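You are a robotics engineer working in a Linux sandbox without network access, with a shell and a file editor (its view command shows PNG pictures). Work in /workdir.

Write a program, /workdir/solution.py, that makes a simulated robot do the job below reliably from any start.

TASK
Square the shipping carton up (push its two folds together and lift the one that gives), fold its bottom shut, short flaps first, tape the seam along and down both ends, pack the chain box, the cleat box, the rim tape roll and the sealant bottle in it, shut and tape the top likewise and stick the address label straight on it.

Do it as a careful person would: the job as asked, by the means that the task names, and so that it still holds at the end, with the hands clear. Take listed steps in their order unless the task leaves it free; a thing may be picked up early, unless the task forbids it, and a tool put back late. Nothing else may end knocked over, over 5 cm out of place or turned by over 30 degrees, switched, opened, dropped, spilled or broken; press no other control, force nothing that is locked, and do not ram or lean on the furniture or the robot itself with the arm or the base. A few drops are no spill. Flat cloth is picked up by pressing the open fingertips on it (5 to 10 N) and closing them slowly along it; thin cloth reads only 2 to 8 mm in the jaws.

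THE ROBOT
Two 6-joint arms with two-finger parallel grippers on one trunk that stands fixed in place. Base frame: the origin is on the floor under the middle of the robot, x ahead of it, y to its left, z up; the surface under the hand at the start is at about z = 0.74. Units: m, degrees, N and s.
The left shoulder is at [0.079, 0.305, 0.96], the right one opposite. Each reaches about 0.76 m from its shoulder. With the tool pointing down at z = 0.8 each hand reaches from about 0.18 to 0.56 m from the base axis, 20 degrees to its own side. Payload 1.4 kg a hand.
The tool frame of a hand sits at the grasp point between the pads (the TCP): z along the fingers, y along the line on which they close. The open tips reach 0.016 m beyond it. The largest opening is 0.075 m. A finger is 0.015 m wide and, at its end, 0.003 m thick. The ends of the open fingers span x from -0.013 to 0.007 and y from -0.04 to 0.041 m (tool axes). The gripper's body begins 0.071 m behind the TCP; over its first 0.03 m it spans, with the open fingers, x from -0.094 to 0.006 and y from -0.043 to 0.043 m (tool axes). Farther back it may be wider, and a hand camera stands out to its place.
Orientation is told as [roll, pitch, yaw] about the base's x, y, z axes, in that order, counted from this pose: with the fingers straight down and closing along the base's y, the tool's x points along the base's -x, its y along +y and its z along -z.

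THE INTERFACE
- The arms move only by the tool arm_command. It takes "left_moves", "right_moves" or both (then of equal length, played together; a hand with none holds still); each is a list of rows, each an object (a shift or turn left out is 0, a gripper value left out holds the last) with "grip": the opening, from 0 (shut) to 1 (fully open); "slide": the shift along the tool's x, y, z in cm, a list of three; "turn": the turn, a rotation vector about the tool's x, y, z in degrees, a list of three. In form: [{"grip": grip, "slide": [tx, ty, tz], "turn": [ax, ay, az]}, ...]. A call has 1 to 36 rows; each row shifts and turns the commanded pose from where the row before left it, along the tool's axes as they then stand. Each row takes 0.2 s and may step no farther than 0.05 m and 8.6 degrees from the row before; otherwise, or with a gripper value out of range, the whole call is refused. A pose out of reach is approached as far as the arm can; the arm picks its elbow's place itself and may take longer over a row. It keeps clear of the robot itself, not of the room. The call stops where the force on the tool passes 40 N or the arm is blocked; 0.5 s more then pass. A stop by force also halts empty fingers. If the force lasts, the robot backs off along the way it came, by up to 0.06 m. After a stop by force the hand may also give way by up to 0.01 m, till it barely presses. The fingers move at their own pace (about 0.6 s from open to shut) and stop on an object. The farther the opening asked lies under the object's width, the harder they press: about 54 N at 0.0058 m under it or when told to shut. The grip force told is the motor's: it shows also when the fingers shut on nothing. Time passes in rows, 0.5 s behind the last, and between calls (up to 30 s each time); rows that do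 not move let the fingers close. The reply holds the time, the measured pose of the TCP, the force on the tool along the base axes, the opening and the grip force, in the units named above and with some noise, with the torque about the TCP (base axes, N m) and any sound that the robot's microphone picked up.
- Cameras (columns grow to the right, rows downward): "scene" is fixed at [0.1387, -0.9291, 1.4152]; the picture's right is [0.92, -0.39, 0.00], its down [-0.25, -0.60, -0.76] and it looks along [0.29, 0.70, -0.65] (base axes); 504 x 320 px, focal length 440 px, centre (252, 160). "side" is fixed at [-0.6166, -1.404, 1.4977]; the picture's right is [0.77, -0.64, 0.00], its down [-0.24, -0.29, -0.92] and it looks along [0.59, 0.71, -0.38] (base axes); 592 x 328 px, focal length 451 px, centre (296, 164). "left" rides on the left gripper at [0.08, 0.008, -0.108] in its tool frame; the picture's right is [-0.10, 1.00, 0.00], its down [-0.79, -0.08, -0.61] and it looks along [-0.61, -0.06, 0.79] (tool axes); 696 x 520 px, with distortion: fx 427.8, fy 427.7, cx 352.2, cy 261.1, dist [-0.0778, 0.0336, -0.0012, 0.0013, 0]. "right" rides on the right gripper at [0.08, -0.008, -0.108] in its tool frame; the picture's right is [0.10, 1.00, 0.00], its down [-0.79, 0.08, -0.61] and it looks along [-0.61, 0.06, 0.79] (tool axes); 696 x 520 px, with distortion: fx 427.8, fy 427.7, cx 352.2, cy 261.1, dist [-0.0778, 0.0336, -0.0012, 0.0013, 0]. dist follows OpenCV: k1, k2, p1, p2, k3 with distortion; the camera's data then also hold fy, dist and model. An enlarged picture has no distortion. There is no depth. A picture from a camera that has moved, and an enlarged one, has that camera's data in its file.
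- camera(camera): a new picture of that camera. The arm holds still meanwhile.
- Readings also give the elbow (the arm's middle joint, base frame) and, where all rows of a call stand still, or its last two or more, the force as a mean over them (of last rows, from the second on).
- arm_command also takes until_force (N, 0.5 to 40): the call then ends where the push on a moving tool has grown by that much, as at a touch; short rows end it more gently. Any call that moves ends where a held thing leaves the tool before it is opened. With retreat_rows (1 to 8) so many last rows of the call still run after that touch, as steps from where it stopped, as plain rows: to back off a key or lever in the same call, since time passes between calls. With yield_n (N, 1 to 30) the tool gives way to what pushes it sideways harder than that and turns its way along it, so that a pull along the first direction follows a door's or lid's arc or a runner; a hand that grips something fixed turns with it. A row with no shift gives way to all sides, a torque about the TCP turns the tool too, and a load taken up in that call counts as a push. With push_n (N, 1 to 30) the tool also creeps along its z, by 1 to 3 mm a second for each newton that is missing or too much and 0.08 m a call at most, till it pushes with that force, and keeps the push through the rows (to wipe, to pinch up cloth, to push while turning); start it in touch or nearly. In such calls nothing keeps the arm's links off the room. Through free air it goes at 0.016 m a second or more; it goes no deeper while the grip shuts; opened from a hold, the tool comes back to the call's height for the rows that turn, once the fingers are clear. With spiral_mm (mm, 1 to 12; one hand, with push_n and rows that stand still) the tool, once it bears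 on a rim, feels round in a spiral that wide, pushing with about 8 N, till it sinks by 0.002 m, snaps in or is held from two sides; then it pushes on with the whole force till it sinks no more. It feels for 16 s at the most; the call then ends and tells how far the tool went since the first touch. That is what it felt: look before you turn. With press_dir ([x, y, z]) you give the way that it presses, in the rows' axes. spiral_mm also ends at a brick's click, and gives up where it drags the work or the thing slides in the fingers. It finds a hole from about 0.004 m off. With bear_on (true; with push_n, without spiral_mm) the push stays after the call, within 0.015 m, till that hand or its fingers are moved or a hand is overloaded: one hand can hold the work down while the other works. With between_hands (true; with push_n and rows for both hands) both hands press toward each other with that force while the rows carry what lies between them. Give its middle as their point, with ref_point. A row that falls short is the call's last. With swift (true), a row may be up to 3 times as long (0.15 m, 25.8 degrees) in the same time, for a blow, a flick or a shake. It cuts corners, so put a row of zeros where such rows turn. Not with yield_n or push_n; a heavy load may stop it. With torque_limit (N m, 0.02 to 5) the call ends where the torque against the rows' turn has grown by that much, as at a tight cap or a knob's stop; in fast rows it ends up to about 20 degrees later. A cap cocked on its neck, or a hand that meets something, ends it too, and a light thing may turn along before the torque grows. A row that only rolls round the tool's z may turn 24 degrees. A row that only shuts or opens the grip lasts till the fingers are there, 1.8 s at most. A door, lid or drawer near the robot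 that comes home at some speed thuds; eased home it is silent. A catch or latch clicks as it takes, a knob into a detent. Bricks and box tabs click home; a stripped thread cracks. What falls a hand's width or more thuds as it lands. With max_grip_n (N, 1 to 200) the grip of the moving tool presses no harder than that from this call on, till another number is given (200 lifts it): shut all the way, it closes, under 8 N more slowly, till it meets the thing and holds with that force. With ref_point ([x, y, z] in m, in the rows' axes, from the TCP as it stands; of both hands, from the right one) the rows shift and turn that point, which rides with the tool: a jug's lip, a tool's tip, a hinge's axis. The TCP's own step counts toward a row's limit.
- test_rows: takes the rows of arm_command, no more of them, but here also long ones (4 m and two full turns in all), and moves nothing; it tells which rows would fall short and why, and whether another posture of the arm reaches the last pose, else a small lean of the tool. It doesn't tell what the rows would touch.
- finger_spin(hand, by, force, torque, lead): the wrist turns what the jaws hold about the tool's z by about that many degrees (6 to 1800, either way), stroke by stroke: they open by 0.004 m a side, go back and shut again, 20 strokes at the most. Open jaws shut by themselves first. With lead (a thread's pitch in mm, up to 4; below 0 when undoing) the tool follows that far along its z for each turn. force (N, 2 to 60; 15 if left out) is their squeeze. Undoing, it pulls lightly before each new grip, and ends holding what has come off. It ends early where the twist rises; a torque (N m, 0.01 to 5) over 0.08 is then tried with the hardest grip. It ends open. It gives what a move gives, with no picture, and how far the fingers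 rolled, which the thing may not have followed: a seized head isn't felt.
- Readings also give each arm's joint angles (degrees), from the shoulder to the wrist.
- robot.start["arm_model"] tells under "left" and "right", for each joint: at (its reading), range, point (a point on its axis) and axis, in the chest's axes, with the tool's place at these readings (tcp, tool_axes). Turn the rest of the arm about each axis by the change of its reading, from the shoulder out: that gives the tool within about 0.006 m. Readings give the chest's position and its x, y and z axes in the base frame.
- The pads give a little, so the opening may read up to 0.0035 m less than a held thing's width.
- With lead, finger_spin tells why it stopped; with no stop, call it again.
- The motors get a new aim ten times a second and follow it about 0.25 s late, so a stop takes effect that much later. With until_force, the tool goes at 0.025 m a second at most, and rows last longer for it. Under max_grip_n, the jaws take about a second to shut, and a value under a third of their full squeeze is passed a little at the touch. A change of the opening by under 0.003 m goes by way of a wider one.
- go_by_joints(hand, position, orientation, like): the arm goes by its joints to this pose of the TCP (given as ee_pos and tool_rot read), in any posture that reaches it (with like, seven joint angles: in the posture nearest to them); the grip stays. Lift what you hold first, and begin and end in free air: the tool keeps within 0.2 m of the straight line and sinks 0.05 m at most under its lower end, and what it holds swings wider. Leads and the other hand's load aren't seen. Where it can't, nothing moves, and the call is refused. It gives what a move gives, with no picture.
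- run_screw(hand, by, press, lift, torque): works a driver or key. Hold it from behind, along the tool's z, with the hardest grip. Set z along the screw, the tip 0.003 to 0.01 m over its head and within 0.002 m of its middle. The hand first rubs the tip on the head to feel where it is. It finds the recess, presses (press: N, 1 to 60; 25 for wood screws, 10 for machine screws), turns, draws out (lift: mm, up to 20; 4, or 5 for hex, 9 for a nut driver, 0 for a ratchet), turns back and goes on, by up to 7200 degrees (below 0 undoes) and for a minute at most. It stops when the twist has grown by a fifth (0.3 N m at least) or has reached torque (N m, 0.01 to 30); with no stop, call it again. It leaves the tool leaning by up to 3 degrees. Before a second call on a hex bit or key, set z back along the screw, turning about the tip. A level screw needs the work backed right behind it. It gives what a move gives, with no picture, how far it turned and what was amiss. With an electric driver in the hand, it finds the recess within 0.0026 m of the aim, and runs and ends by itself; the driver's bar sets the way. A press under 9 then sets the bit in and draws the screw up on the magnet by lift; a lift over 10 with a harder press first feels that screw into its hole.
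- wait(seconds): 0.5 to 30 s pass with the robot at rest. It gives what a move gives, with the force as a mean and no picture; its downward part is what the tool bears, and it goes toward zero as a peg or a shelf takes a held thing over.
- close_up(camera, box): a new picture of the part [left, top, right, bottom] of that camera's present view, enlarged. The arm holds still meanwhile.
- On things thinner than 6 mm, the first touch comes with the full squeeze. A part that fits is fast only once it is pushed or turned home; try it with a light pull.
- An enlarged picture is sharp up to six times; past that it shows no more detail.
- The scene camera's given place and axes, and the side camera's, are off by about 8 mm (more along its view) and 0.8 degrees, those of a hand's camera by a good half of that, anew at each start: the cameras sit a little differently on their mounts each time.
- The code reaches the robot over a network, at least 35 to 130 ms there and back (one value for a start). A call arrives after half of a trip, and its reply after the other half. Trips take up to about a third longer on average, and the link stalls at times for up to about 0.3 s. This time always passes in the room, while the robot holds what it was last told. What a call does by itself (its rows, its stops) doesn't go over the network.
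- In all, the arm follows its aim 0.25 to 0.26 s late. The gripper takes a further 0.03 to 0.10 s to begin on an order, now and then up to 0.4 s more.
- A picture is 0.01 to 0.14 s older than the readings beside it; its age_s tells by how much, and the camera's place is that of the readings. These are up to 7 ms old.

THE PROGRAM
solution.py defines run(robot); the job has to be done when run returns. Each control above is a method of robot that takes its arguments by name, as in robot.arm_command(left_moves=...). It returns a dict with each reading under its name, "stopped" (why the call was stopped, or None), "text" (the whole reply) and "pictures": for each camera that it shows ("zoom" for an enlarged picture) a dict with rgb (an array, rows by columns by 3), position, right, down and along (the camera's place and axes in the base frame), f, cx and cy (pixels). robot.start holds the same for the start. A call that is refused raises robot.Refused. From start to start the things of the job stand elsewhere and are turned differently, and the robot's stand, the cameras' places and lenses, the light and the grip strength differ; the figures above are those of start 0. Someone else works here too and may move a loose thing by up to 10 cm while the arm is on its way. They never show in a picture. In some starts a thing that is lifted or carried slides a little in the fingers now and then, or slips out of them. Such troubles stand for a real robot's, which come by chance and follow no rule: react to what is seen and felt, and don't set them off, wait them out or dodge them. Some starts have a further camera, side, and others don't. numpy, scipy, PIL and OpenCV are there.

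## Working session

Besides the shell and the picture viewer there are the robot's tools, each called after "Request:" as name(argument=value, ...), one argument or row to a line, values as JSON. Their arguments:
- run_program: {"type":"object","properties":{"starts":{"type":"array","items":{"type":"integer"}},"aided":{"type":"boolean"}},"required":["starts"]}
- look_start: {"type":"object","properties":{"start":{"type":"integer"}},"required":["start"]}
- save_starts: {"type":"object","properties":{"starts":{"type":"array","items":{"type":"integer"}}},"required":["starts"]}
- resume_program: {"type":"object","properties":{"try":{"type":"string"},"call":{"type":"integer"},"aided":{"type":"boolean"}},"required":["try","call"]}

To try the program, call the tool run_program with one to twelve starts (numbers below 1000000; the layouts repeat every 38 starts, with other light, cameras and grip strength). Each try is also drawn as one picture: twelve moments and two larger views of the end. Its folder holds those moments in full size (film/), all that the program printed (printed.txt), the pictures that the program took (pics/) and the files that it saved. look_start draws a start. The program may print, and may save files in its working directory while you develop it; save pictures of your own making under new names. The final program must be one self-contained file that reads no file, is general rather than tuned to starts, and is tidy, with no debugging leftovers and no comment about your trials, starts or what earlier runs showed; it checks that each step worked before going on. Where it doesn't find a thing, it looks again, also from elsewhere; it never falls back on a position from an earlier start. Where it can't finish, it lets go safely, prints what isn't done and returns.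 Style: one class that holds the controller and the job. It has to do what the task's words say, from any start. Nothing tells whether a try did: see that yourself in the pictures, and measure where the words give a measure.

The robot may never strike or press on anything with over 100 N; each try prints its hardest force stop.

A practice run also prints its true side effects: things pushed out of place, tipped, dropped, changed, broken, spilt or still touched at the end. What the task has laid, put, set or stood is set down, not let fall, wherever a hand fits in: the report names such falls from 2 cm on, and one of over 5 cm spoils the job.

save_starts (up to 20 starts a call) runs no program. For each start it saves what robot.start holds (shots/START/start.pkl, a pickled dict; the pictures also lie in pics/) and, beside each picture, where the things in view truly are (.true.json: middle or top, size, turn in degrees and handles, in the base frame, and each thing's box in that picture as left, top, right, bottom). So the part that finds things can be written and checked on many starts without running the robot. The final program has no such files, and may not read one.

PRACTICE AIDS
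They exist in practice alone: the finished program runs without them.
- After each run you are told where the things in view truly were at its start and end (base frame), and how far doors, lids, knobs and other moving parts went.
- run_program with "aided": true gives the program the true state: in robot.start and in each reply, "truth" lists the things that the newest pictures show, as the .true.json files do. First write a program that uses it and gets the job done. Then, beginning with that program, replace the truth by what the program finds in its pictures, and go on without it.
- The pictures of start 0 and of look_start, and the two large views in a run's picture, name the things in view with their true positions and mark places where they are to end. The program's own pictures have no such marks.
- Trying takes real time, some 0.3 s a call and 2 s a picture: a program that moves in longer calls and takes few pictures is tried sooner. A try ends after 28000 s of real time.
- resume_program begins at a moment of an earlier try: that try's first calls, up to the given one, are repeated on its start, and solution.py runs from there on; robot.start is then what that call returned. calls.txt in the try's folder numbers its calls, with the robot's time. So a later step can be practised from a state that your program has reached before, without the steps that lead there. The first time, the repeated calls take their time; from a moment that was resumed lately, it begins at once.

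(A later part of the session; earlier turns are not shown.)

```bash
cd /workdir; cut -c1-260 runs/084_start214/log.txt
```

```text
resumed 751.8 814.3
== 6 tape the bottom [call 361, t 814, real 0, cpu 1]
   !! TROUBLE  []
   [362] at |l [387 -126 947] e[0 0 0] a0 F[0 1 -3] w53 |r [541 -528 1096] e[0 0 0] a0 F[0 1 0]
        bB=73 fB=74 lB=93 rB=93 fT=2 lT=0 bW=93 lW=87 rW=87 ([376, -213, 869], -43.0, 90)
Trying to tape the bottom: the gun has slipped
   resync left None
   resync right None
   [378] found tape gun 3v 0.94/331 u0.4 [588 -492 790] 145  err [0 2 1] 1.1 tilt 90
   [385] found carton 4v 0.84/513 u0.3 [418 -156 739] 138 [2 3 92 92 55 54] err [3 -1 -2] 0.6
   [390] found tape gun 3v 0.94/303 u0.3 [588 -493 790] 145  err [0 2 1] 1.0 tilt 90
Traceback (most recent call last):
  File "/workdir/dev.py", line 58, in run
    try: super().run()
         ~~~~~~~~~~~^^
  File "/workdir/job.py", line 1984, in run
    while steps and self.attempt(*steps[0]):
                    ~~~~~~~~~~~~^^^^^^^^^^^
  File "/workdir/dev.py", line 51, in attempt
    ok=super().attempt(title,wrapped); s.angles(); s.index+=1
  File "/workdir/job.py", line 1976, in attempt
    step()
    ~~~~^^
  File "/workdir/dev.py", line 49, in wrapped
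    try: step()
         ~~~~^^
  File "solution.py", line 10, in tape
    super().tape()
    ~~~~~~~~~~~~^^
  File "/workdir/job.py", line 1840, in tape
    self.lay_strip()
    ~~~~~~~~~~~~~~^^
  File "/workdir/job.py", line 1779, in lay_strip
    self.take_gun()
    ~~~~~~~~~~~~~^^
  File "/workdir/job.py", line 1656, in take_gun
    if not self.fetch_gun():
           ~~~~~~~~~~~~~~^^
  File "/workdir/job.py", line 1642, in fetch_gun
    self.take(grasp)
    ~~~~~~~~~^^^^^^^
  File "/workdir/dev.py", line 121, in take
    log('   take',g.hand,g.name,mm(g.pose[0]),'open',mm(g.opening),'worth %.1f'%g.worth); super().take(g)
                                                                                ^^^^^^^
AttributeError: 'types.SimpleNamespace' object has no attribute 'worth'. Did you mean: 'width'?

finished t 874 real 36 cpu 6 mem 122
```

```bash
cd /workdir && sed -i "s/'worth %.1f'%g.worth/'worth %.1f'%getattr(g,'worth',0)/" dev.py
```

```text
(no output)
```

Request:
resume_program(
  try="082_start214",
  call=382,
  aided=true,
)

```text
start 214: the program ran to its end; ended at 1081 s after 149 calls; force stops 0; side effects: none; picture: runs/085_start214/film.png
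truly, at the start (base frame, m): shipping carton middle [0.426, -0.169, 0.742], turned -96.0 degrees; chain box middle [0.337, 0.177, 0.754], turned 16.0 degrees; shipping carton inside top [0.379, -0.163, 0.818], turned -96.0 degrees; cleat box middle [0.427, 0.009, 0.753], turned 27.0 degrees; rim tape roll middle [0.33, 0.013, 0.753], turned 147.0 degrees; sealant bottle middle [0.274, -0.069, 0.777], turned 41.0 degrees; address label middle [0.526, 0.061, 0.815], turned -95.0 degrees; shipping carton front bottom flap middle [0.335, -0.158, 0.742], turned to 0.0 degrees (shut 90.0, open 0.0); shipping carton left bottom flap middle [0.342, -0.129, 0.748], turned to 0.0 degrees (shut 90.0, open 0.0); shipping carton back bottom flap middle [0.318, -0.307, 0.751], turned to 0.0 degrees (shut 90.0, open 0.0); shipping carton left wall middle [0.429, -0.139, 0.748], turned to 2.0 degrees (shut 90.0, open 0.0); shipping carton back wall middle [0.409, -0.317, 0.751], turned to 178.0 degrees (shut 90.0, open 0.0); shipping carton right bottom flap middle [0.319, -0.338, 0.744], turned to -0.0 degrees (shut 90.0, open 0.0); pad pin middle [0.415, 0.298, 0.766], turned 14.0 degrees; shipping carton right wall middle [0.406, -0.348, 0.744], turned to 2.0 degrees (shut 90.0, open 0.0); shipping carton left top flap middle [0.516, -0.148, 0.748], turned to 0.0 degrees (shut 90.0, open 0.0)
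truly, at the end (base frame, m): shipping carton middle [0.376, -0.213, 0.869], turned -43.0 degrees; chain box middle [0.337, 0.177, 0.754], turned 16.0 degrees; cleat box middle [0.565, 0.198, 0.753], turned -90.0 degrees; rim tape roll middle [0.285, 0.06, 0.753], turned 147.0 degrees; sealant bottle middle [0.467, 0.179, 0.777], turned 26.0 degrees; address label middle [0.526, 0.061, 0.815], turned -95.0 degrees; red tape gun middle [0.418, -0.488, 0.769], turned 57.0 degrees; shipping carton front bottom flap middle [0.397, -0.191, 0.945], turned to 53.3 degrees (shut 90.0, open 0.0); shipping carton front top flap middle [0.377, -0.212, 0.778], turned to 1.7 degrees (shut 90.0, open 0.0); shipping carton right bottom flap middle [0.482, -0.205, 0.916], turned to 92.8 degrees (shut 90.0, open 0.0); shipping carton right wall middle [0.509, -0.232, 0.869], turned to 87.4 degrees (shut 90.0, open 0.0); shipping carton left bottom flap middle [0.38, -0.113, 0.916], turned to 93.4 degrees (shut 90.0, open 0.0)
truly, parts that move: shipping carton front bottom flap turns from 90 (shut) to 0 (open) degrees: 0 at the start, 0 to 73.8 on the way, 53.3 at the end; shipping carton left bottom flap turns from 90 (shut) to 0 (open) degrees: 0 at the start, 0 to 93.4 on the way, 93.4 at the end; shipping carton back bottom flap turns from 90 (shut) to 0 (open) degrees: 0 at the start, 0 to 72.7 on the way, 53.1 at the end; shipping carton left wall turns from 90 (shut) to 0 (open) degrees: 2 at the start, 2 to 87.4 on the way, 87.4 at the end; shipping carton back wall turns from 90 (shut) to 0 (open) degrees: 178 at the start, 92.6 to 178 on the way, 92.6 at the end; shipping carton right bottom flap turns from 90 (shut) to 0 (open) degrees: -0 at the start, -0 to 92.8 on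 the way, 92.8 at the end; shipping carton right wall turns from 90 (shut) to 0 (open) degrees: 2 at the start, 2 to 87.4 on the way, 87.4 at the end; shipping carton left top flap turns from 90 (shut) to 0 (open) degrees: 0 at the start, 0 to 0 on the way, 0 at the end
```

```bash
cd /workdir; cut -c1-230 runs/085_start214/log.txt; grep -v '^   \[[0-9]*\] \(found\|glance\|MISSED\)' runs/085_start214/trace.txt | cut -c1-200 | sed -n '10,50p'
```

```text
resumed 751.8 814.3
== 6 tape the bottom [call 361, t 814, real 0, cpu 1]
   !! TROUBLE  []
   [362] at |l [387 -126 947] e[0 0 0] a0 F[0 1 -3] w53 |r [541 -528 1096] e[0 0 0] a0 F[0 1 0]
        bB=73 fB=74 lB=93 rB=93 fT=2 lT=0 rT=-0 bW=93 lW=87 rW=87 ([376, -213, 869], -43.0, 90)
Trying to tape the bottom: the gun has slipped
   resync left None
   resync right None
   [378] found tape gun 3v 0.93/330 u0.4 [588 -492 790] 145  err [0 2 1] 1.1 tilt 90
   [385] found carton 4v 0.79/526 u0.3 [417 -155 739] 137 [3 3 92 92 56 55] err [1 2 -2] 0.3
   [390] found tape gun 3v 0.94/303 u0.3 [588 -492 790] 145  err [0 3 1] 1.0 tilt 90
   take right tape gun [570, -479, 811] open 75 worth 0.0
   [392] glance tape gun 1v 1.00/14 u2.7 [594 -497 790] 145  err [6 -2 1] 0.7 tilt 90
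   [392] glance tape gun 1v 1.00/14 u3.1 [590 -500 790] 147  err [3 -6 1] 3.0 tilt 90
   !! TROUBLE  ['tape:1840', 'lay_strip:1779', 'take_gun:1656', 'fetch_gun:1642', 'take:699', 'go:564', 'move:539', 'act:547']
   [398] at |l [52 581 977] e[0 0 0] a0 F[0 0 0] w74 |r [589 -490 909] e[0 0 0] a0 F[0 1 0]
        bB=53 fB=53 rB=93 bT=1 fT=2 rT=-0 bW=93 rW=87 ([376, -213, 869], -43.0, 90)
Trying to tape the bottom: the arms stopped: stopped in row 7 (right hand): the held thing left the tool; the commanded pose is now the measured one
   resync left None
   resync right None
   [409] found tape gun 3v 0.95/299 u0.4 [586 -494 790] 145  err [1 3 1] 1.1 tilt 90
   [416] found carton 4v 0.89/533 u0.2 [419 -157 739] 137 [2 2 92 92 55 51] err [4 -1 -2] 0.3
   [422] found tape gun 3v 0.92/311 u0.3 [585 -496 790] 145  err [0 1 1] 0.7 tilt 90
   take right tape gun [567, -483, 812] open 75 worth 0.0
   [424] glance tape gun 1v 1.00/14 u2.7 [591 -499 790] 145  err [6 -3 1] 0.8 tilt 90
   [424] glance tape gun 1v 1.00/14 u2.9 [587 -503 790] 147  err [3 -6 1] 3.1 tilt 90
   !! TROUBLE  ['tape:1840', 'lay_strip:1779', 'take_gun:1656', 'fetch_gun:1642', 'take:699', 'go:564', 'move:539', 'act:547']
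   [429] at |l [51 580 981] e[0 0 0] a0 F[0 0 0] w74 |r [585 -490 909] e[0 0 0] a0 F[0 0 0]
        bB=53 fB=53 rB=93 bT=1 fT=2 rT=-0 bW=93 rW=87 ([376, -213, 869], -43.0, 90)
Trying to tape the bottom: the arms stopped: stopped in row 7 (right hand): the held thing left the tool; the commanded pose is now the measured one
   resync left None
   resync right None
   [440] found tape gun 3v 0.92/225 u0.4 [588 -494 789] 144  err [1 4 0] 0.6 tilt 90
   [447] found carton 4v 0.81/558 u0.4 [418 -157 738] 137 [1 4 92 92 54 54] err [3 -1 -3] -0.1
   [453] found tape gun 3v 0.93/261 u0.4 [587 -495 790] 144  err [0 3 1] 0.6 tilt 90
   take right tape gun [569, -482, 811] open 75 worth 0.0
   [455] glance tape gun 1v 1.00/14 u2.7 [594 -498 790] 144  err [7 -1 1] 1.0 tilt 90
   [455] glance tape gun 1v 0.87/15 u3.3 [588 -502 790] 147  err [1 -4 1] 3.6 tilt 90
   put right tape gun [387, -444, 811]
   [470] found tape gun 3v 0.98/339 u0.4 [428 -438 769] 121  err [2 0 0] -0.3
   take right tape gun [481, -494, 754] open 75 worth 27.3
   [472] glance tape gun 1v 1.00/78 u1.1 [430 -440 769] 121  err [4 -3 0] 0.1
   [472] glance tape gun 1v 1.00/79 u1.1 [430 -440 769] 121  err [4 -2 0] -0.2
   [472] glance tape gun 1v 1.00/78 u1.1 [429 -440 769] 121  err [4 -3 0] 0.2
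   put right tape gun [377, -655, 754]
   [488] found tape gun 3v 1.00/236 u0.4 [438 -612 769] 23  err [3 0 0] 1.0
   take right tape gun [384, -654, 753] open 75 worth 17.2
   [490] glance tape gun 1v 1.00/100 u0.6 [438 -613 769] 23  err [3 0 0] 1.0
   [490] glance tape gun 1v 1.00/100 u0.6 [438 -613 769] 23  err [3 0 0] 0.9
   !! TROUBLE  ['tape:1840', 'lay_strip:1779', 'take_gun:1654', 'pass_yard:1603', 'travel:660', 'move:539', 'act:547']
   [497] at |l [51 580 980] e[0 0 0] a0 F[1 0 0] w74 |r [378 -528 839] e[0 0 0] a0 F[0 0 0]
        bB=53 fB=53 lB=93 rB=93 fT=2 rT=-0 bW=93 rW=87 ([376, -213, 869], -43.0, 90)
Trying to tape the bottom: the arms stopped: the jaws are empty
   resync left None
   resync right None
   [510] found tape gun 3v 0.99/225 u0.4 [406 -485 769] 58  err [3 1 0] 0.5
gave up
finished t 1081 real 162 cpu 19 mem 123
   [366] back_off:1947 |l [386 -127 1041] e[-1 -1 4] a1 F[1 0 -1] w53
   [367] back_off:1947 |r [508 -538 1108] e[1 -3 -5] a1 F[-1 1 1]
   [368] back_off:1947 |r [506 -538 1160] e[0 -2 -4] a1 F[-1 1 0]
   resync left None
   resync right None
   take right tape gun [570, -479, 811] open 75 worth 0.0
   [391] take:682 |r [543 -458 886] e[0 3 2] a1 F[0 0 0] w75
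   [393] take:686 |r [563 -474 843] e[-2 2 1] a0 F[0 0 0] w75
   [394] take:687 |r [566 -475 843] e[1 1 1] a1 F[0 0 0] w75
   [395] take:688 |r [577 -484 811] e[0 0 -1] a1 F[0 0 0] w75
   !! TROUBLE  ['tape:1840', 'lay_strip:1779', 'take_gun:1656', 'fetch_gun:1642', 'take:699', 'go:564', 'move:539', 'act:547']
   [398] at |l [52 581 977] e[0 0 0] a0 F[0 0 0] w74 |r [589 -490 909] e[0 0 0] a0 F[0 1 0]
        bB=53 fB=53 rB=93 bT=1 fT=2 rT=-0 bW=93 rW=87 ([376, -213, 869], -43.0, 90)
Trying to tape the bottom: the arms stopped: stopped in row 7 (right hand): the held thing left the tool; the commanded pose is now the measured one
   [399] let_go:1952 |l [51 583 977] e[0 2 0] a0 F[0 0 0] w74 |r [591 -497 912] e[2 -7 3] a1 F[0 1 0]
   [400] back_off:1947 |r [575 -488 942] e[2 -9 -2] a1 F[-1 1 1]
   resync left None
   resync right None
   take right tape gun [567, -483, 812] open 75 worth 0.0
   [423] take:682 |r [540 -464 886] e[-1 0 1] a1 F[0 0 0] w75
   [425] take:686 |r [562 -478 844] e[0 1 2] a0 F[0 0 0] w75
   [426] take:688 |r [571 -485 813] e[-2 1 1] a0 F[0 0 0] w75
   !! TROUBLE  ['tape:1840', 'lay_strip:1779', 'take_gun:1656', 'fetch_gun:1642', 'take:699', 'go:564', 'move:539', 'act:547']
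   [429] at |l [51 580 981] e[0 0 0] a0 F[0 0 0] w74 |r [585 -490 909] e[0 0 0] a0 F[0 0 0]
        bB=53 fB=53 rB=93 bT=1 fT=2 rT=-0 bW=93 rW=87 ([376, -213, 869], -43.0, 90)
Trying to tape the bottom: the arms stopped: stopped in row 7 (right hand): the held thing left the tool; the commanded pose is now the measured one
   [430] let_go:1952 |l [51 580 981] e[0 1 0] a0 F[0 0 0] w74 |r [585 -488 908] e[0 1 -1] a1 F[0 0 0]
   [431] back_off:1947 |r [569 -479 939] e[0 1 -5] a1 F[0 0 1]
   resync left None
   resync right None
   take right tape gun [569, -482, 811] open 75 worth 0.0
   [454] take:682 |r [542 -463 886] e[0 0 2] a0 F[0 0 0] w74
   [456] take:686 |r [564 -476 843] e[-1 1 1] a0 F[0 0 0] w74
   [457] take:688 |r [575 -484 812] e[-1 2 1] a0 F[0 0 0] w74
   [459] take:699 |r [578 -485 889] e[2 0 7] a1 F[0 0 -1] w54
   put right tape gun [387, -444, 811]
   [460] put:711 |r [385 -445 870] e[-2 -1 -1] a1 F[1 0 0] w54
   [461] put:712 |r [386 -443 870] e[-1 1 0] a1 F[1 0 0] w54
   [462] put:714 |r [388 -443 829] e[1 1 3] a0 F[0 -1 -1] w54
   [463] put:719 |r [387 -444 827] e[0 0 1] a0 F[0 -1 -1] w54
   [464] put:720 |r [387 -444 814] e[0 0 3] a0 F[0 -1 -1] w54
```

View /workdir/runs/085_start214/film.png

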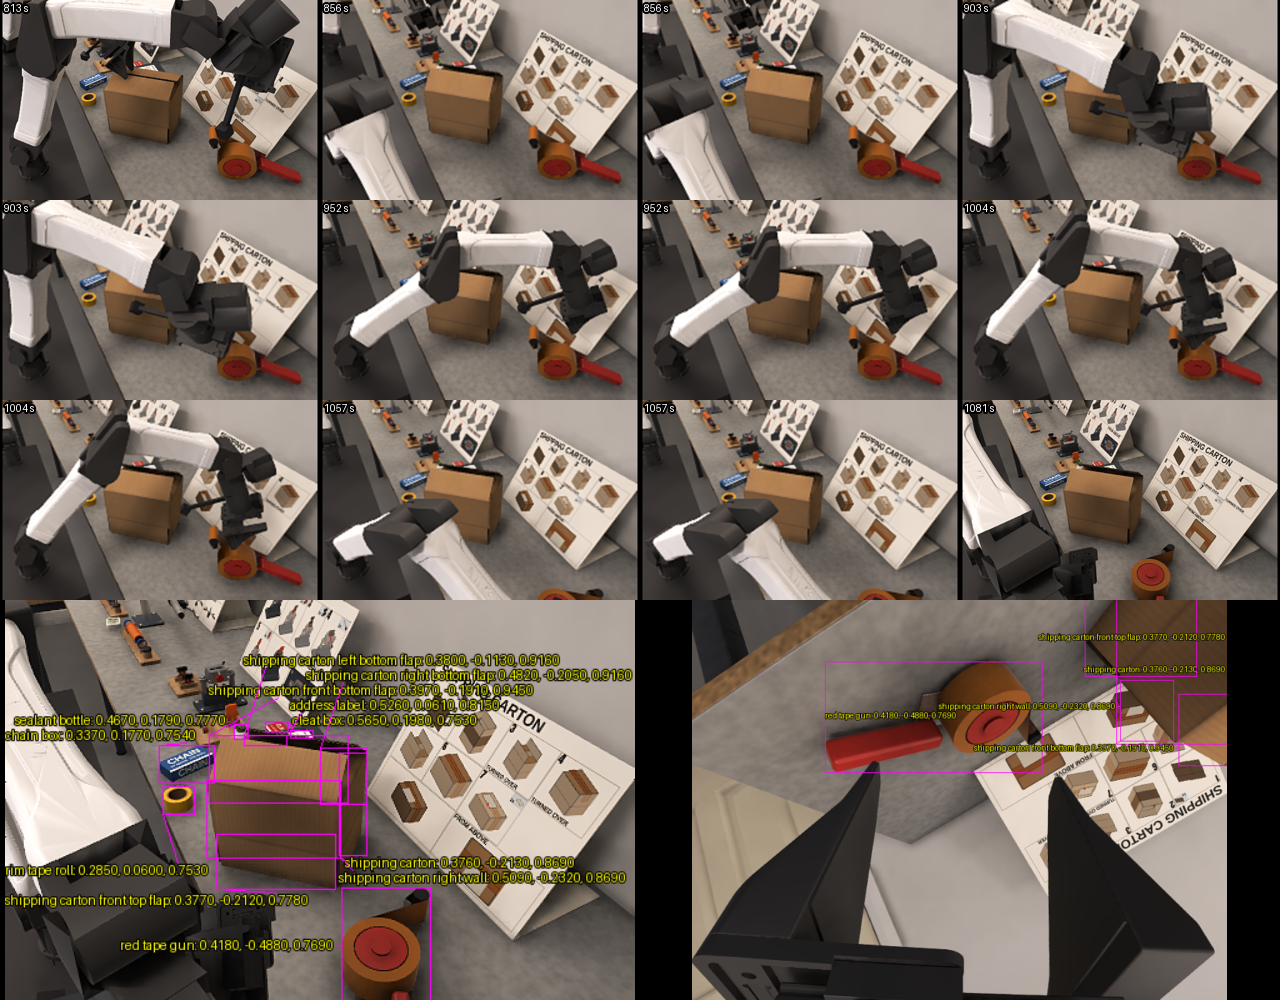

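```bash
cd /workdir
grep -n 'failures' job.py; sed -n 1,330p job.py
```

```text
438:        self.heard, self.failures, self.strips = '', 0, 0
1168:                    - abs(lean[0] - 15) / 25 - abs(abs(lean[1]) - 38) / 15 + self.failures * self.random.normal(0, 0.3))
1218:            force = share * (blend(PUSHES, angle)[0] + min(self.failures, 2) * (angle < 20))
1230:            opening = self.face_fold(hand, flat, leans[hand], forked) + (hand == 'right') * (0, 0, 0.002, -0.002)[self.failures % 4]
1239:            if rise('right') > 0.007 + 0.001 * self.failures:
1477:                                + 70 * abs(taking[2]) + self.failures * self.random.normal(0, 0.4))
1576:                     tool(seam + turned, *lean, 0), 0.22 - height + extents(name, grasp.lying)[2], 0.012 + 0.006 * self.failures)
1859:            return room - abs(slant) / 20 - abs(pitch - 35) / 4 + self.failures * self.random.random(), peel, lay
1922:        if self.laying or not self.failures or self.label_slant() is None:
1971:        for self.failures in range(6):
1973:                if self.failures:
"""Erects a shipping carton, tapes its bottom, packs it, tapes its top and labels it."""
import contextlib
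import functools
import itertools
import math
from types import SimpleNamespace

import cv2
import numpy as np
from scipy.ndimage import gaussian_filter1d
from scipy.spatial.distance import cdist
from scipy.spatial.transform import Rotation

X, Y, Z = np.eye(3)
HANDS = ('left', 'right')
SIDE = {'left': 1, 'right': -1}
NONE = np.zeros(3)

# Arm: link lengths, joint ranges, joint stiffness (N m per radian), how far the links bend, unread, for each degree that
# a motor gives, and how much each joint moves the hand.
UPPER, FORE, WRIST, PALM, ASIDE, CRANK = 0.264, 0.2521, 0.074, 0.1663, 0.044, 13.77
LOW = np.array([-148., -88, 2, -88, 2, -118])
HIGH = np.array([173., 118, 175, 88, 178, 118])
FLEX = np.array([0.14, 0.14, 0.14, 0.05, 0.07, 0.07])
STIFFNESS = np.array([80, 80, 80, 10, 10, 10]) / (1 + FLEX)
SWAY = np.array([1, 1, 0.8, 0.5, 0.4, 0.2])
# How far a joint (degrees) and the hand (metres) may trail the command before the arm counts as blocked.
TRAIL, LEAD = 14.5, 0.125
# Balls around the wrist's motor and the forearm: metres along the motor's axis, shares of the wrist and of the forearm, radius.
ARM_BALLS = np.array([[0.04, 0, 0, 0.035], [0.068, 0, 0, 0.035], *([0, 1, share / 5, 0.045] for share in range(6))])
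# The plate that carries the arms, and the mast on it: centre, axes, half sizes.
TRUNK = [(np.array([0.04, 0, 0.8]), np.eye(3), np.array([0.125, 0.45, 0.065])), (np.array([-0.05, 0, 1.3]), np.eye(3), np.array([0.04, 0.04, 0.5]))]
DOWN = np.diag([-1., 1, -1])
SPAN, TIP, CORNER = 0.075, np.array([-0.003, 0, 0.016]), np.array([0.005, 0.003, 0.016])

# Carton: half length and half width between the walls' middles, length of a short wall, wall height, flap length, thickness.
LONG, SHORT, GABLE, WALL, FLAP, BOARD = 0.105, 0.0765, 0.15, 0.106, 0.075, 0.003
TABLE, CELL, CARD_SPACING = 0.74, 0.005, 0.72
TABLE_TOP = np.array([0.6, 0, TABLE - 0.05]), np.eye(3), np.array([0.45, 1.5, 0.05])
SPOT, SEAM = np.array([0.41, -0.15, TABLE]), 135
HANDOVER = np.array([0.34, 0.05, TABLE])
FLAPS = (('left', False), ('right', False), ('left', True), ('right', True))

# Squaring: the height of the flat carton's upper layer, the jaws' opening for the risen fold, and the push by the walls' angle.
UPPER_LAYER, FORK = 0.01, 0.016
PUSHES = {8: (17.5,), 16: (16.5,), 25: (15,), 36: (12,), 48: (9.5,), 64: (7,), 80: (5.5,), 95: (5,)}

# How the hands lean (see tool, told from the seam) while they fold the flaps, by the flaps' angle.
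SHORT_LEANS = {'left': {0: (-40, 0, 0), 100: (-48, 0, 0), 150: (-24, -2, 0)},
               'right': {0: (12, 33, 136), 100: (22, 18, 136), 135: (26, 16, 148), 150: (20, 15, 152)}}
LONG_LEANS = {'left': {0: (-46, -26, -26), 90: (-42, -22, -26)}, 'right': {0: (5, 48, 130), 90: (5, 47, 145)}}
PIVOT_LEANS = {'left': [(-50, 0, -45)], 'right': [(24, 42, 0), (24, 42, -30), (14, 48, -15), (14, 48, -40), (4, 54, -30)]}

# Standing up: share of the way and of the turn, lift, tilt of the carton, pitch of the hand.
STANDING_UP = ((0, 0, 0, 0, 30), (0.05, 0, 0, 15, 33), (0.25, 0.1, 0.01, 30, 42), (0.6, 0.5, 0.015, 42, 53),
               (1, 1, 0.012, 52, 63), (1, 1, 0, 62, 68), (1, 1, 0, 78, 74), (1, 1, 0, 90, 80))
# Laying down: the fingertips' place across the seam, their height, their squeeze and their distance from the walls.
LAYING_DOWN = ((-0.04, 0.118, 0), (-0.04, 0.118, 6), (-0.03, 0.17, 6), (-0.015, 0.2, 6), (0.015, 0.195, 6), (0.03, 0.116, 6),
               (0.03, 0.118, 0), (0.03, 0.13, 0, 0.03))

# Goods: half sizes and weight.
GOODS = {'chain box': (np.array([0.0525, 0.025, 0.014]), 2), 'cleat box': (np.array([0.035, 0.0225, 0.013]), 0.8),
         'rim tape roll': (np.array([0.028, 0.028, 0.0135]), 0.3), 'sealant bottle': (np.array([0.018, 0.018, 0.037]), 0.6)}
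ROUND = ('rim tape roll', 'sealant bottle')
# How they go in: the fingertips' place along and across the seam and their height, the hand's turn and lean there, the style
# of the grasp (see hold) and the width in the jaws. The roll lies on the chain box, and the bottle is held by its cap.
PACKING = {'chain box': ((-0.043, 0.012, 0.035), (181, 21, -12), (21, 0, 0, 0), 0.05),
           'cleat box': ((0.074, 0.018, 0.043), (-17, 25, 4), (-3, 0, 0.02, 0), 0.045),
           'rim tape roll': ((-0.008, 0.012, 0.058), (182, 4, -2), (4, 0, 0.002, 0), 0.056),
           'sealant bottle': ((-0.005, -0.05, 0.068), (100, 9, -4), (9, 0, 0.002, 0.024), 0.02)}
# Styles of taking them and of setting them down upright: when they are upright, tipped over lengthwise, or on their side.
STYLES = ([((lean, sideways, offset), (lean, 0, offset, 0.001))
           for lean, offset in ((0, 0), (-15, 0), (15, 0), (-30, 0), (-45, -0.005), (0, 0.024), (0, -0.024), (0, 0.04), (0, -0.04))
           for sideways in (0, -15, 15, -30, 30, -42, 42)],
          [((-45, 0, 0), (45, 0, 0, -0.005)), ((38, 0, 0), (-52, 0, 0, 0.002))],
          [((lean, 0, 0), (lean, sideways, 0, 0.03)) for lean in (0, -15, 15) for sideways in (-50, 50)])

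# Tape gun, in its own axes (x from the handle to the roller, z up as it lies): where it is held, its roller and its bulk.
GUN_GRASP, ROLLER, ROLLER_RADIUS = np.array([-0.07, -0.017, 0]), np.array([0.1415, -0.051, 0]), 0.012
GUN_HOLD = Rotation.from_euler('xy', [180, -25], degrees=True).as_matrix()
# The handle's lead by the length of the tape's way from the seam's middle.
GUN_TILTS = {-0.04: (15,), 0: (22,), 0.035: (30,), 0.07: (43,), 0.095: (50,)}
# Where and how the left hand holds the carton (see brace): clear of the gun as it passes, then behind it and near the seam.
BRACES = ((0.03, 0.056, (-35, -40, 0), 12), (-0.012, 0.022, (-38, -47, 0), 11.5))
# The height, pitch and roll at which it can lie: on its plate, on the rim of its roll or on its roller.
GUN_POSTURES = ((0.029, 0, 0), (0.05, -21.6, -90), (0.046, -6.8, 90))
GUN_STYLES = ((0, 25), (180, -35), (0, 10), (180, -45), (0, -10), (0, -30))
GUN_BALLS = np.array([[-0.14, -0.017, 0, 0.02], [-0.11, -0.017, 0, 0.02], [-0.04, -0.017, 0, 0.02], [0.036, 0.009, 0, 0.058],
                      [0.1, -0.025, 0, 0.03], [0.1415, -0.051, -0.016, 0.015], [0.1415, -0.051, 0.016, 0.015]])

# Label: how far from its middle the loose end bends, and how far from there it is pinched. Then the fingertips' distance from
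# its middle and their height, as they get under that end, as they peel it off and as they lay it on.
CREASE, PINCH = 0.019, 0.021
REACHING, PEELING = ((0.082, 0.005), (0.057, 0), (0.041, 0)), ((0.05, 0.04), (0.06, 0.09))
LAYING = ((0.011, 0.09), (0.011, 0.07), (0.024, 0.055), (0.034, 0.035), (0.039, 0.011))
DABBING = (25, 18, 150)

# Colours: hue angle and its leeway, and half of the usual strength, in the plane of log(red / green) and log(blue / green).
COLOURS = {'brown': (-55, 20, 0.26), 'orange': (-60, 20, 0.5), 'yellow': (-79, 12, 0.7), 'red': (-3, 25, 0.55), 'blue': (140, 28, 0.4),
           'green': (-150, 30, 0.35)}
# How far a camera's model may be off: joints (degrees), mount (mm and degrees) and the arm's base (mm).
ARM_DOUBT = np.array([0.6, 0.5, 0.5, 2.7, 1.6, 3, 0.8, 0.4, 1.2, 0.3, 0.3, 0.3, 11, 4, 4])
FIXED_DOUBT = np.array([0, 0, 0, 0, 0, 0, 10, 10, 10, 0.7, 0.7, 0.7, 0, 0, 0])


def unit(v):
    return np.asarray(v, float) / math.hypot(*v)


def sin(degrees):
    return math.sin(math.radians(degrees))


def cos(degrees):
    return math.cos(math.radians(degrees))


def heading(azimuth):
    return np.array([cos(azimuth), sin(azimuth), 0.])


def azimuth(v):
    return math.degrees(math.atan2(v[1], v[0]))


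def wrap(angle, period=360):
    return (angle + period / 2) % period - period / 2


def cross(a, b):
    return np.array([a[1] * b[2] - a[2] * b[1], a[2] * b[0] - a[0] * b[2], a[0] * b[1] - a[1] * b[0]])


def spin(vector):
    """Rotation matrix for a rotation vector in degrees."""
    return cv2.Rodrigues(np.radians(np.asarray(vector, float)))[0]


def turn(axis, degrees):
    return spin(unit(axis) * degrees)


def turn_between(a, b):
    """Rotation vector, in degrees and in the axes of a, that takes frame a to frame b."""
    return Rotation.from_matrix(a.T @ b).as_rotvec(degrees=True)


def frame(z, x):
    z = unit(z)
    x = unit(x - z * np.dot(x, z))
    return np.array([x, cross(z, x), z]).T


def tool(bearing, along, across, camera):
    """Tool axes: the fingers lean along a bearing and to the right of it; the camera's side is turned from it."""
    lean = heading(bearing) * along + heading(bearing - 90) * across
    return spin(cross(lean, Z)) @ frame(-Z, heading(bearing + camera))


def proud(axes, way):
    """How far the corners of the shut fingertips stand out beyond their middle, along a way."""
    return np.abs(way @ axes) @ [0.008, 0.003, 0]


def blend(table, key):
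    """The row of a table {key: values} at this key, interpolated."""
    return [np.interp(key, list(table), column) for column in zip(*table.values())]


def forward(hand, q):
    """Joint points, joint axes, TCP and tool axes for six joint angles."""
    side = SIDE[hand]
    out = heading(-side * q[0])
    across = np.array([-out[1], out[0], 0])
    upper, fore, wrist = (out * sin(a) + Z * cos(a) for a in (q[1], q[1] + q[2] - CRANK, q[1] + q[2] + q[3]))
    base = np.array([0.06, 0.3 * side, 0.96])
    shoulder = base + 0.02 * out
    elbow = shoulder + UPPER * upper
    pitch = elbow + FORE * fore
    yaw = pitch + WRIST * wrist
    axis = cross(across, wrist)
    z = wrist * sin(q[4]) - side * across * cos(q[4])
    x = axis * cos(q[5]) - side * cross(z, axis) * sin(q[5])
    return (np.array([base, shoulder, elbow, pitch, yaw, yaw]),
            np.array([-side * Z, across, across, across, -side * axis, -side * z]),
            yaw + PALM * z + ASIDE * x, np.array([x, cross(z, x), z]).T)


def inverse(hand, tcp, axes):
    """Joint angles for a pose of the TCP, and how many degrees they keep from their limits."""
    side = SIDE[hand]
    x, z = axes[:, 0], axes[:, 2]
    yaw = tcp - ASIDE * x - PALM * z - [0.06, 0.3 * side, 0.96]
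    out = unit([yaw[0], yaw[1], 0])
    across = np.array([-out[1], out[0], 0])
    wrist = unit(z - across * (z @ across))
    pitch = yaw - WRIST * wrist
    ahead, up = pitch @ out - 0.02, pitch[2]
    span = math.hypot(ahead, up)
    bend = math.degrees(math.acos(min(max((span ** 2 - UPPER ** 2 - FORE ** 2) / (2 * UPPER * FORE), -1), 1)))
    lean = azimuth([up, ahead]) - azimuth([UPPER + FORE * cos(bend), FORE * sin(bend)])
    axis = cross(across, wrist)
    q = np.array([-side * azimuth(out), lean, bend + CRANK, wrap(azimuth([wrist[2], wrist @ out]) - lean - bend - CRANK),
                  90 + side * azimuth([z @ wrist, z @ across]), -side * azimuth([axis @ x, cross(axis, x) @ z])])
    return q, min(*(q - LOW), *(HIGH - q), bend - 21 - 1000 * max(span - UPPER - FORE, 0))


def hand_balls(opening):
    """Balls (x, y, z, radius in tool axes) that fill the gripper; the first 30 are the fingers."""
    balls = []
    for s in (1, -1):
        y = s * opening / 2
        balls += [np.linspace([0.001, y + s * 0.005, -0.004, 0.004], [-0.006, y + s * 0.012, -0.065, 0.012], 5),
                  np.linspace([-0.03, y + s * 0.005, 0, 0.004], [-0.088, y + s * 0.012, -0.055, 0.012], 6),
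                  [[-0.04, y + s * 0.012, -0.05, 0.012]], [[x, y + s * 0.002, z, 0.002] for x, z in ((0.003, 0.014), (-0.009, 0.014), (-0.017, 0.008))]]
    balls += [np.linspace([-0.012, y, -0.075, 0.016], [-0.083, y, -0.075, 0.016], 4) for y in (-0.03, 0, 0.03)]
    balls += [np.linspace([-0.046, 0, -0.11, 0.031], [-0.046, 0, -0.18, 0.031], 3), [[-0.085, 0, -0.098, 0.016]],
              np.linspace([0, 0, -0.124, 0.007], [0.06, 0, -0.124, 0.007], 4), [[0.085, 0, -0.121, 0.02]]]
    return np.vstack(balls)


def arm_balls(hand, q, held):
    """The balls of the hand (held, in tool axes), the wrist and the forearm in the base frame."""
    points, joint_axes, tcp, axes = forward(hand, q)
    balls = np.concatenate([held, ARM_BALLS])
    balls[:len(held), :3] = tcp + held[:, :3] @ axes.T
    balls[len(held):, :3] = points[4] + ARM_BALLS[:, :3] @ [SIDE[hand] * joint_axes[4], points[3] - points[4], points[2] - points[3]]
    return balls


def pillar(hand, q):
    """The balls of an arm's base and upper arm."""
    points = forward(hand, q)[0]
    return np.insert(np.vstack([points[0] - Z * 0.06, np.linspace(points[1], points[2], 7)]), 3, 0.045, axis=1)


def box_gaps(balls, boxes):
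    """How far each ball is from the nearest of the boxes (centres, axes, half sizes)."""
    centres, axes, halves = boxes
    out = np.abs(axes.transpose(0, 2, 1) @ (balls[:, :3].T - centres[..., None])) - halves[..., None]
    return (np.sqrt((np.maximum(out, 0) ** 2).sum(1)) + np.minimum(out.max(1), 0)).min(0) - balls[:, 3]


def ball_gap(a, b):
    return (cdist(a[:, :3], b[:, :3]) - a[:, 3:] - b[:, 3]).min()


def hidden(points, eye, boxes):
    """Which of the points one of the boxes hides from an eye."""
    rays = points[:, None] + unit(eye - points.mean(0)) * np.arange(0.012, min(np.linalg.norm(eye - points[0]), 0.5), 0.012)[:, None]
    return box_gaps(np.insert(rays.reshape(-1, 3), 3, 0.004, axis=1), boxes).reshape(len(points), -1).min(1) < 0


def block(x, y, z):
    return np.array(list(itertools.product(x, y, z)), float)


def drum(radius, z, x=0., y=0.):
    return np.array([[x + radius * cos(a), y + radius * sin(a), end] for end in z for a in range(0, 360, 20)])


def tube_shape(angle):
    """The carton as it comes, lying on a long wall with the short ones at this angle; x runs from that wall's middle to the right fold."""
    rise, normal = X * cos(angle) + Z * sin(angle), Z * cos(angle) - X * sin(angle)
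    left, right = Z * 0.004 - X * LONG, Z * 0.004 + X * LONG
    walls = ((left, X, 2 * LONG, -Z, 0.128), (right, rise, GABLE, -normal, 0.124),
             (left, rise, GABLE, normal, 0.124), (left + rise * GABLE, X, 2 * LONG, Z, 0.128))
    return [start + block((slot, length - slot), (-half, half), (0, BOARD)) @ [way, Y, out]
            for start, way, length, out, tip in walls for slot, half in ((0, WALL / 2), (BOARD, tip))], []


def carton_shape(foot, skew, sway, *angles):
    """The open carton on flaps of length foot, x along the seam; angles of the left and right short and long flaps."""
    ends, sides = X * LONG, (Y * cos(skew) + X * sin(skew)) * SHORT
    corners = np.array([ends * a * (1 + BOARD / 2 / LONG) + sides * b * (1 + BOARD / 2 / SHORT) for a in (1, -1) for b in (1, -1)])
    top = Y * sway + Z * (foot + WALL + 0.001)
    parts = [np.vstack([corners, corners + Y * sway + Z * foot, corners + top])]
    for angle, out, edge, low in zip(angles, (ends, -ends, -sides, sides), (sides, sides, ends, ends), (0.004, 0.004, 0, 0)):
        along, normal = Z * cos(angle) - unit(out) * sin(angle), unit(out) * cos(angle) + Z * sin(angle)
        parts.append(top - Z * low + out + block((-1, 1), (0, FLAP), (-BOARD / 2, BOARD / 2)) @ np.array([edge - unit(edge) * BOARD, along, normal]))
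    return parts, []


def box_shape(name):
    """One of the boxes, which have a white stripe along an edge of their top."""
    x, y, z = np.outer(GOODS[name][0] - [0, 0.0007, 0.0012], (-1, 1))
    stripe = y[0] + 0.004
    return [block(x, (stripe, y[1]), z), block(x, (y[0], y[0] + 0.0003), z)], [block(x, (y[0], stripe), (z[1], z[1] + 0.0003))]


def bottle_shape():
    return ([drum(0.01, (0.025, 0.037)), drum(0.018, (0.003, 0.01)), drum(0.018, (-0.03, -0.026))],
            [drum(0.018, (-0.037, -0.03)), drum(0.018, (-0.026, 0.003)), np.vstack([drum(0.018, (0.01, 0.015)), drum(0.01, [0.025])])])


def finger_shape(opening):
    blade = [[0.005, 0, 0.016], [0.005, 0.0025, 0.016], [-0.0055, 0, 0.014], [-0.048, 0, -0.035], [0.007, 0.008, -0.02], [0.007, 0, -0.047]]
    wedge = [[0.007, 0, 0.003], [0.006, 0.0305, -0.068], [0.006, 0, -0.068], [-0.06, 0, -0.068]]
    return [(np.array(part) + Y * opening / 2) * [1, side, 1] for part in (blade, wedge) for side in (1, -1)], []


LABEL = block((-0.038, 0.038), (-0.057, 0.057), [0])
# What can be found in pictures: its colour, and a function that gives its convex parts of that colour and its other parts.
SHAPES = {
    'flat carton': ('brown', tube_shape), 'carton': ('brown', carton_shape), 'sealant bottle': ('green', bottle_shape),
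    'fingers': ('black', finger_shape), 'card': ('white', lambda: ([block((0, 0.306), (-0.21, 0.21), (-0.003, 0))], [])),
    'chain box': ('blue', lambda: box_shape('chain box')), 'cleat box': ('red', lambda: box_shape('cleat box')),
    'rim tape roll': ('yellow', lambda: ([drum(0.0275, (-0.0135, 0.0135))], [])),
    'tape gun': ('red', lambda: ([block((-0.151, -0.023), (-0.0275, -0.0075), (-0.014, 0.016)), drum(0.0354, (0.024, 0.026), 0.0364, 0.01)],
                                 [drum(0.055, (-0.025, 0.024), 0.0364, 0.01)])),
    'address label': ('white', lambda: ([LABEL], [block((-0.06, 0.06), (-0.034, 0.084), (-0.075, 0))])),
    'loose label': ('white', lambda: ([LABEL], []))}


def axes_of(pose):
    """A pose is x, y, z, yaw, pitch and roll, and then whatever else the thing's shape depends on."""
    return spin(Z * pose[3]) @ spin(Y * pose[4]) @ spin(X * pose[5])


def doubt_of(name, pose):
    """How far the pose of a thing that stands on the table may be off; a round one has no yaw to be found."""
    shape = {'carton': [0, 5, 0.002, 4, 4, 4, 4], 'flat carton': 0.1 * pose[6:]}.get(name, [])
    return np.r_[0.02, 0.02, 0.0005, 10 * (name not in ROUND or pose[4] != 0), 0, 0, shape]


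def solids(name, pose):
    """The corners of a thing's parts in the base frame, and for each part its range of them and whether it has the thing's colour."""
    painted, plain = SHAPES[name][1](*pose[6:])
    ends = np.cumsum([0, *map(len, painted + plain)])
    return pose[:3] + np.vstack(painted + plain) @ axes_of(pose).T, [(a, b, i < len(painted)) for i, (a, b) in enumerate(zip(ends, ends[1:]))]
```

```bash
cd /workdir && sed -n '330,470p;1045,1132p' job.py
```

```text
    return pose[:3] + np.vstack(painted + plain) @ axes_of(pose).T, [(a, b, i < len(painted)) for i, (a, b) in enumerate(zip(ends, ends[1:]))]


def bounds(name, pose):
    """Boxes (centre, axes, half sizes) that enclose a thing's parts."""
    boxes = []
    if name == 'carton':
        top = pose[6] + WALL
        for angle, out, width in zip(pose[9:], (X * LONG, -X * LONG, -Y * SHORT, Y * SHORT), (SHORT, SHORT, LONG, LONG)):
            along = Z * cos(angle) - unit(out) * sin(angle)
            boxes += [(out + Z * top / 2, frame(Z, out), np.array([BOARD, width, top / 2])),
                      (out + Z * top + along * FLAP / 2, frame(along, unit(out) + Z), np.array([BOARD, width, FLAP / 2]))]
    elif name == 'tape gun':
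        boxes = [(np.array([0.036, 0.01, 0]), turn(Z, angle), np.array([0.055, 0.023, 0.028])) for angle in range(0, 180, 45)]
        boxes += [(np.array([x, y, 0]), np.eye(3), np.array(half)) for x, y, *half in ((-0.08, -0.017, 0.075, 0.011, 0.018), (0.11, -0.03, 0.045, 0.035, 0.029))]
    else:
        parts = sum(SHAPES[name][1](*pose[6:]), [])
        boxes = [((part.max(0) + part.min(0)) / 2, np.eye(3), np.ptp(part, axis=0) / 2)
                 for part in (parts if len(parts) < 4 else [np.vstack(parts)])]
    axes = axes_of(pose)
    return [(pose[:3] + axes @ centre, axes @ own, half) for centre, own, half in boxes]


def stack(boxes):
    return [np.array(part) for part in zip(*boxes)]


def extents(name, pose):
    """Half the length, width and height of one of the goods as it lies."""
    return np.abs(axes_of(np.r_[NONE, 0, pose[4:]])) @ GOODS[name][0]


def postures(name, pose):
    """The poses in which a thing may lie at a place."""
    if name == 'tape gun':
        return [np.r_[pose[:2], TABLE + height, pose[3], tilts] for height, *tilts in GUN_POSTURES]
    if name not in GOODS:
        return [pose]
    return [np.r_[pose[:2], TABLE + GOODS[name][0][up], pose[3], tilts]
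            for up, tilts in ((2, (0, 0)), (0, (90, 0)), (1, (0, 90)))[:3 - (name in ROUND)]]


def goods_balls(name, pose):
    """Balls that roughly fill one of the goods."""
    half = GOODS[name][0]
    return np.insert(pose[:3] + block(*np.outer(half - min(half), (-1, 0, 1))) @ axes_of(pose).T, 3, min(half), axis=1)


def pixels(view, place, points):
    """Where points show in a view whose camera has this place and these axes."""
    seen = (points - place[0]) @ place[1]
    x, y = np.moveaxis(seen[..., :2] / np.maximum(seen[..., 2:], 0.01), -1, 0)
    k1, k2, p1, p2 = view.distortion
    r = np.minimum(x * x + y * y, 2)
    gain = 1 + k1 * r + k2 * r * r
    return np.stack([x * gain + 2 * p1 * x * y + p2 * (r + 2 * np.minimum(x * x, 2)),
                     y * gain + 2 * p2 * x * y + p1 * (r + 2 * np.minimum(y * y, 2))], -1) * view.focal + view.centre


def sample(image, spots):
    """The image at these places (rows of them); nothing outside it."""
    return cv2.remap(image, spots.astype(np.float32), None, cv2.INTER_LINEAR)


def paint(image, spots, value):
    cv2.fillConvexPoly(image, cv2.convexHull(np.clip(spots * 16, -1e6, 1e6).round().astype(np.int32)), value, shift=4)


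def render(size, spots, corners, parts, eye):
    """A picture with 2 where a thing shows its colour, 1 where it shows its other parts and 0 elsewhere."""
    image = np.zeros(size, np.uint8)
    for a, b, painted in sorted(parts, key=lambda part: -np.linalg.norm(corners[part[0]:part[1]].mean(0) - eye)):
        paint(image, spots[a:b], 1 + painted)
    return image


def colour_map(view, colour):
    """From 0 to 1, how much each pixel has this colour."""
    if colour == 'black':
        return np.clip(1.3 - 1.3 * view.rgb.mean(2, dtype=np.float32) / view.brightness, 0, 1)
    if colour == 'white':
        return np.clip(0.5 + np.log(view.rgb.mean(2, dtype=np.float32) / view.brightness + 0.01), 0, 1)
    hue, leeway, half = COLOURS[colour]
    red, blue = view.tint.astype(np.float32)
    along, aside = red * float(cos(hue)) + blue * float(sin(hue)), blue * float(cos(hue)) - red * float(sin(hue))
    return np.clip(along / (2 * half), 0, 1) * np.clip(3 - 2.5 * np.abs(aside) / (np.abs(along) * float(np.radians(leeway)) + 0.03), 0, 1)


# What a step raises when it does not work out, and what else a picture or a reading that makes no sense may bring about.
Trouble = RuntimeError
MISHAPS = (Trouble, ValueError, LookupError, ArithmeticError, cv2.error)


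class Packer:
    """The controller of both arms and the steps of the job."""

    def __init__(self, robot):
        self.robot = robot
        self.reading = robot.start
        self.errors = {camera: np.zeros(15) for camera in (*HANDS, *robot.start['pictures'])}
        self.mount = dict.fromkeys(HANDS, NONE)
        self.point = {hand: TIP for hand in HANDS}
        self.load = {hand: (0, NONE) for hand in HANDS}
        self.cargo = {hand: np.zeros((0, 4)) for hand in HANDS}
        self.things, self.held, self.lenses = {}, {}, {}
        self.fixtures = [TABLE_TOP]
        self.front = self.bare = self.gun_home = self.former = self.seen_at = self.laying = None
        self.adrift, self.lost, self.undone = set(), set(), []
        self.heard, self.failures, self.strips = '', 0, 0
        self.random = np.random.default_rng(0)
        self.sent = {hand: self.read_pose(hand) for hand in HANDS}
        self.goal = {hand: (*self.pose(hand), NONE) for hand in HANDS}

    # ---- arms ----

    def call(self, control, **arguments):
        try:
            reply = getattr(self.robot, control)(**arguments)
        except self.robot.Refused as refusal:
            raise Trouble(f'the robot refused a move: {refusal}') from refusal
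        self.heard += ''.join(line for line in reply.get('text', '').splitlines() if 'heard' in line)
        if 'left_ee_pos' in reply:
            self.reading = reply
        return reply

    def read_pose(self, hand):
        turned = Rotation.from_euler('xyz', self.reading[hand + '_tool_rot'], degrees=True)
        return np.array(self.reading[hand + '_ee_pos']), turned.as_matrix() @ DOWN

    def opening(self, hand):
        return self.reading[hand + '_grip_width']

    def joints(self, hand):
        q = inverse(hand, *self.read_pose(hand))[0]
        return q + self.errors[hand][:6] - FLEX * wrap(inverse(hand, *self.sent[hand])[0] - q)

    def place(self, hand, q):
        """Working point and tool axes at these joint angles."""
        _, _, tcp, axes = forward(hand, q)
        return tcp + self.errors[hand][12:] / 1000 + axes @ self.point[hand], axes


    def check_unmoved(self, name):
        """Makes sure that the carton is still there, now that the hands have come."""
        pose = self.things[name]
        fit = self.refine(name, pose, doubt_of(name, pose) / 3, [self.picture(hand) for hand in HANDS] + self.overviews(solids(name, pose)[0]))
        if fit.share < 0.4 or np.linalg.norm(fit.pose[:2] - pose[:2]) > 0.008:
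            raise Trouble(f'the {name} is not where it was')

    def map_table(self, views):
        """Finds the table's front edge, and how far each spot of it is from things that are none of the job's."""
        cells = block(np.arange(0, 1, CELL), np.arange(-0.8, 0.8, CELL), [TABLE]).reshape(round(1 / CELL), -1, 3)
        bare, steps = np.zeros(cells.shape[:2], bool), []
        for view in views:
            spots = pixels(view, self.camera_place(view), cells)
            seen = sample(view.free, spots) > 250
            logs = np.log(sample(view.rgb, spots) + 5.)
            tint = np.hypot(*(sample(part.astype(np.float32), spots) for part in view.tint))
            bare |= seen & (tint < 0.1) & (np.abs(logs.mean(2) - np.log(view.brightness + 5) + 0.1) < 0.35)
            steps.append(np.where(seen[2:] & seen[:-2], np.abs(logs[2:] - logs[:-2]).max(2).clip(0, 0.25), np.nan))
        steps, rows = np.array(steps), np.arange(round(0.1 / CELL), round(0.36 / CELL))
        self.front = (1 + rows[(np.nansum(steps, (0, 2)) / (np.isfinite(steps).sum((0, 2)) + 100))[rows].argmax()]) * CELL
        boxes = stack(box for name, pose in self.things.items() for box in bounds(name, pose))
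        known = np.array([box_gaps(np.insert(row + Z * 0.01, 3, 0.02, axis=1), boxes) < 0 for row in cells])
        bare = cv2.morphologyEx((bare | known | (cells[..., 0] < self.front + 0.015)).astype(np.uint8), cv2.MORPH_CLOSE, np.ones((3, 3)))
        self.bare = cv2.distanceTransform(bare, cv2.DIST_L2, 5) * CELL

    def clutter_gap(self, balls):
        """How far those of the balls that are low over the table keep from other people's things."""
        low = balls[balls[:, 2] - balls[:, 3] < TABLE + 0.035]
        return (sample(self.bare, (low[None, :, 1::-1] + [0.8, 0]) / CELL)[0] - low[:, 3]).min() if len(low) else 1

    def survey(self):
        """Pictures the table from many places, calibrates the arms and cameras, and finds everything."""
        if not self.lenses:
            for hand in HANDS:
                self.find_fingers(hand, self.robot.start['pictures'][hand])
            self.lenses = {camera: self.view_of(camera, picture) for camera, picture in self.robot.start['pictures'].items()}
        self.things, self.fixtures, views = {}, [TABLE_TOP], list(self.lenses.values())
        flat = self.search('flat carton', np.array([0.45, -0.2, TABLE, -90, 0, 0, 2]), views, 0.25, range(-60, 61, 6))
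        corners = solids('flat carton', flat)[0][::3]
        card = np.array([corners[:, 0].max(), flat[1] - 0.05, TABLE, 0, -60, 0])
        self.fixtures = [(TABLE_TOP[0] + Z * 0.08, *TABLE_TOP[1:]), *(bounds('card', card + np.r_[Y * y, NONE])[0] for y in (-0.2, 0.2, 0.6))]
        self.rest('left')
        for _ in range(5):
            views += self.peer('right', corners, views)
        for _ in range(2):
            views += self.peer('right', block((0.33, 0.63), flat[1] - np.array([0.25, 0.45]), [TABLE]), views)
        self.rest('right')
        views += self.overviews(corners) + self.overviews(block((0.3, 0.8), (-0.6, 0.4), (TABLE, TABLE + 0.1)))
        for _ in range(4):
            views += self.peer('left', corners, views)
        for y in (0.2, 0.3, 0.4, 0.5):
            views += self.peer('left', block((0.3, 0.45, 0.6), flat[1] + y + np.array([-0.1, 0.1]), [TABLE]), views)
        self.fixtures = [TABLE_TOP]
        fit = self.calibrate(flat, views)
        if fit.share < 0.5:
            raise Trouble('the flat carton is not to be found')
        self.things['flat carton'], self.goal = fit.pose, {hand: (*self.pose(hand), NONE) for hand in HANDS}
        guesses = {'card': (card + np.r_[0.04, np.zeros(5)], 0.2, 0), 'tape gun': ([0.48, flat[1] - 0.4, TABLE + 0.029, 0, 0, 0], 0.2, 180),
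                   'address label': ([0.55, flat[1] + 0.3, TABLE + 0.075, -90, 0, 0], 0.22, 60),
                   **{name: ([0.45, flat[1] + 0.3, TABLE + half[2], 0, 0, 0], 0.26, 90) for name, (half, _) in GOODS.items()}}
        for name, (guess, reach, swing) in guesses.items():
            if not self.find(name, views, [np.array(guess)], reach, swing):
                self.look_for(name, [np.array(guess)], swing)
        self.recalibrate(views)
        self.gun_home = self.things['tape gun']
        self.fixtures += bounds('card', np.r_[self.things['card'][:3] + Y * CARD_SPACING, card[3:]])
        self.map_table(views)

    # ---- the carton ----

    @property
    def carton(self):
        """The standing carton: the middle of its top, and the bearing of its seam."""
        pose = self.things['carton']
        return np.r_[pose[:2], TABLE + pose[6] + WALL] + heading(pose[3] + 90) * pose[8], pose[3]

    def look_at_carton(self):
        """Finds the carton as it is meant to be by now, or else, in part or wholly, as it was; unless nothing has moved since."""
        if self.seen_at != self.reading['t']:
            meant = self.things['carton']
            changed = np.abs(meant - self.former) > [0.03, 0.03, 0.03, *[15] * 10]
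            guesses = [meant] + [self.former] * bool(changed.any())
            if changed[9:].sum() == 2 and not changed[5]:
                guesses += [np.where(np.arange(13) == flap, self.former, meant) for flap in 9 + np.flatnonzero(changed[9:])]
            self.former, self.seen_at = self.look_for('carton', guesses, 36).copy(), self.reading['t']
        return self.things['carton']
```

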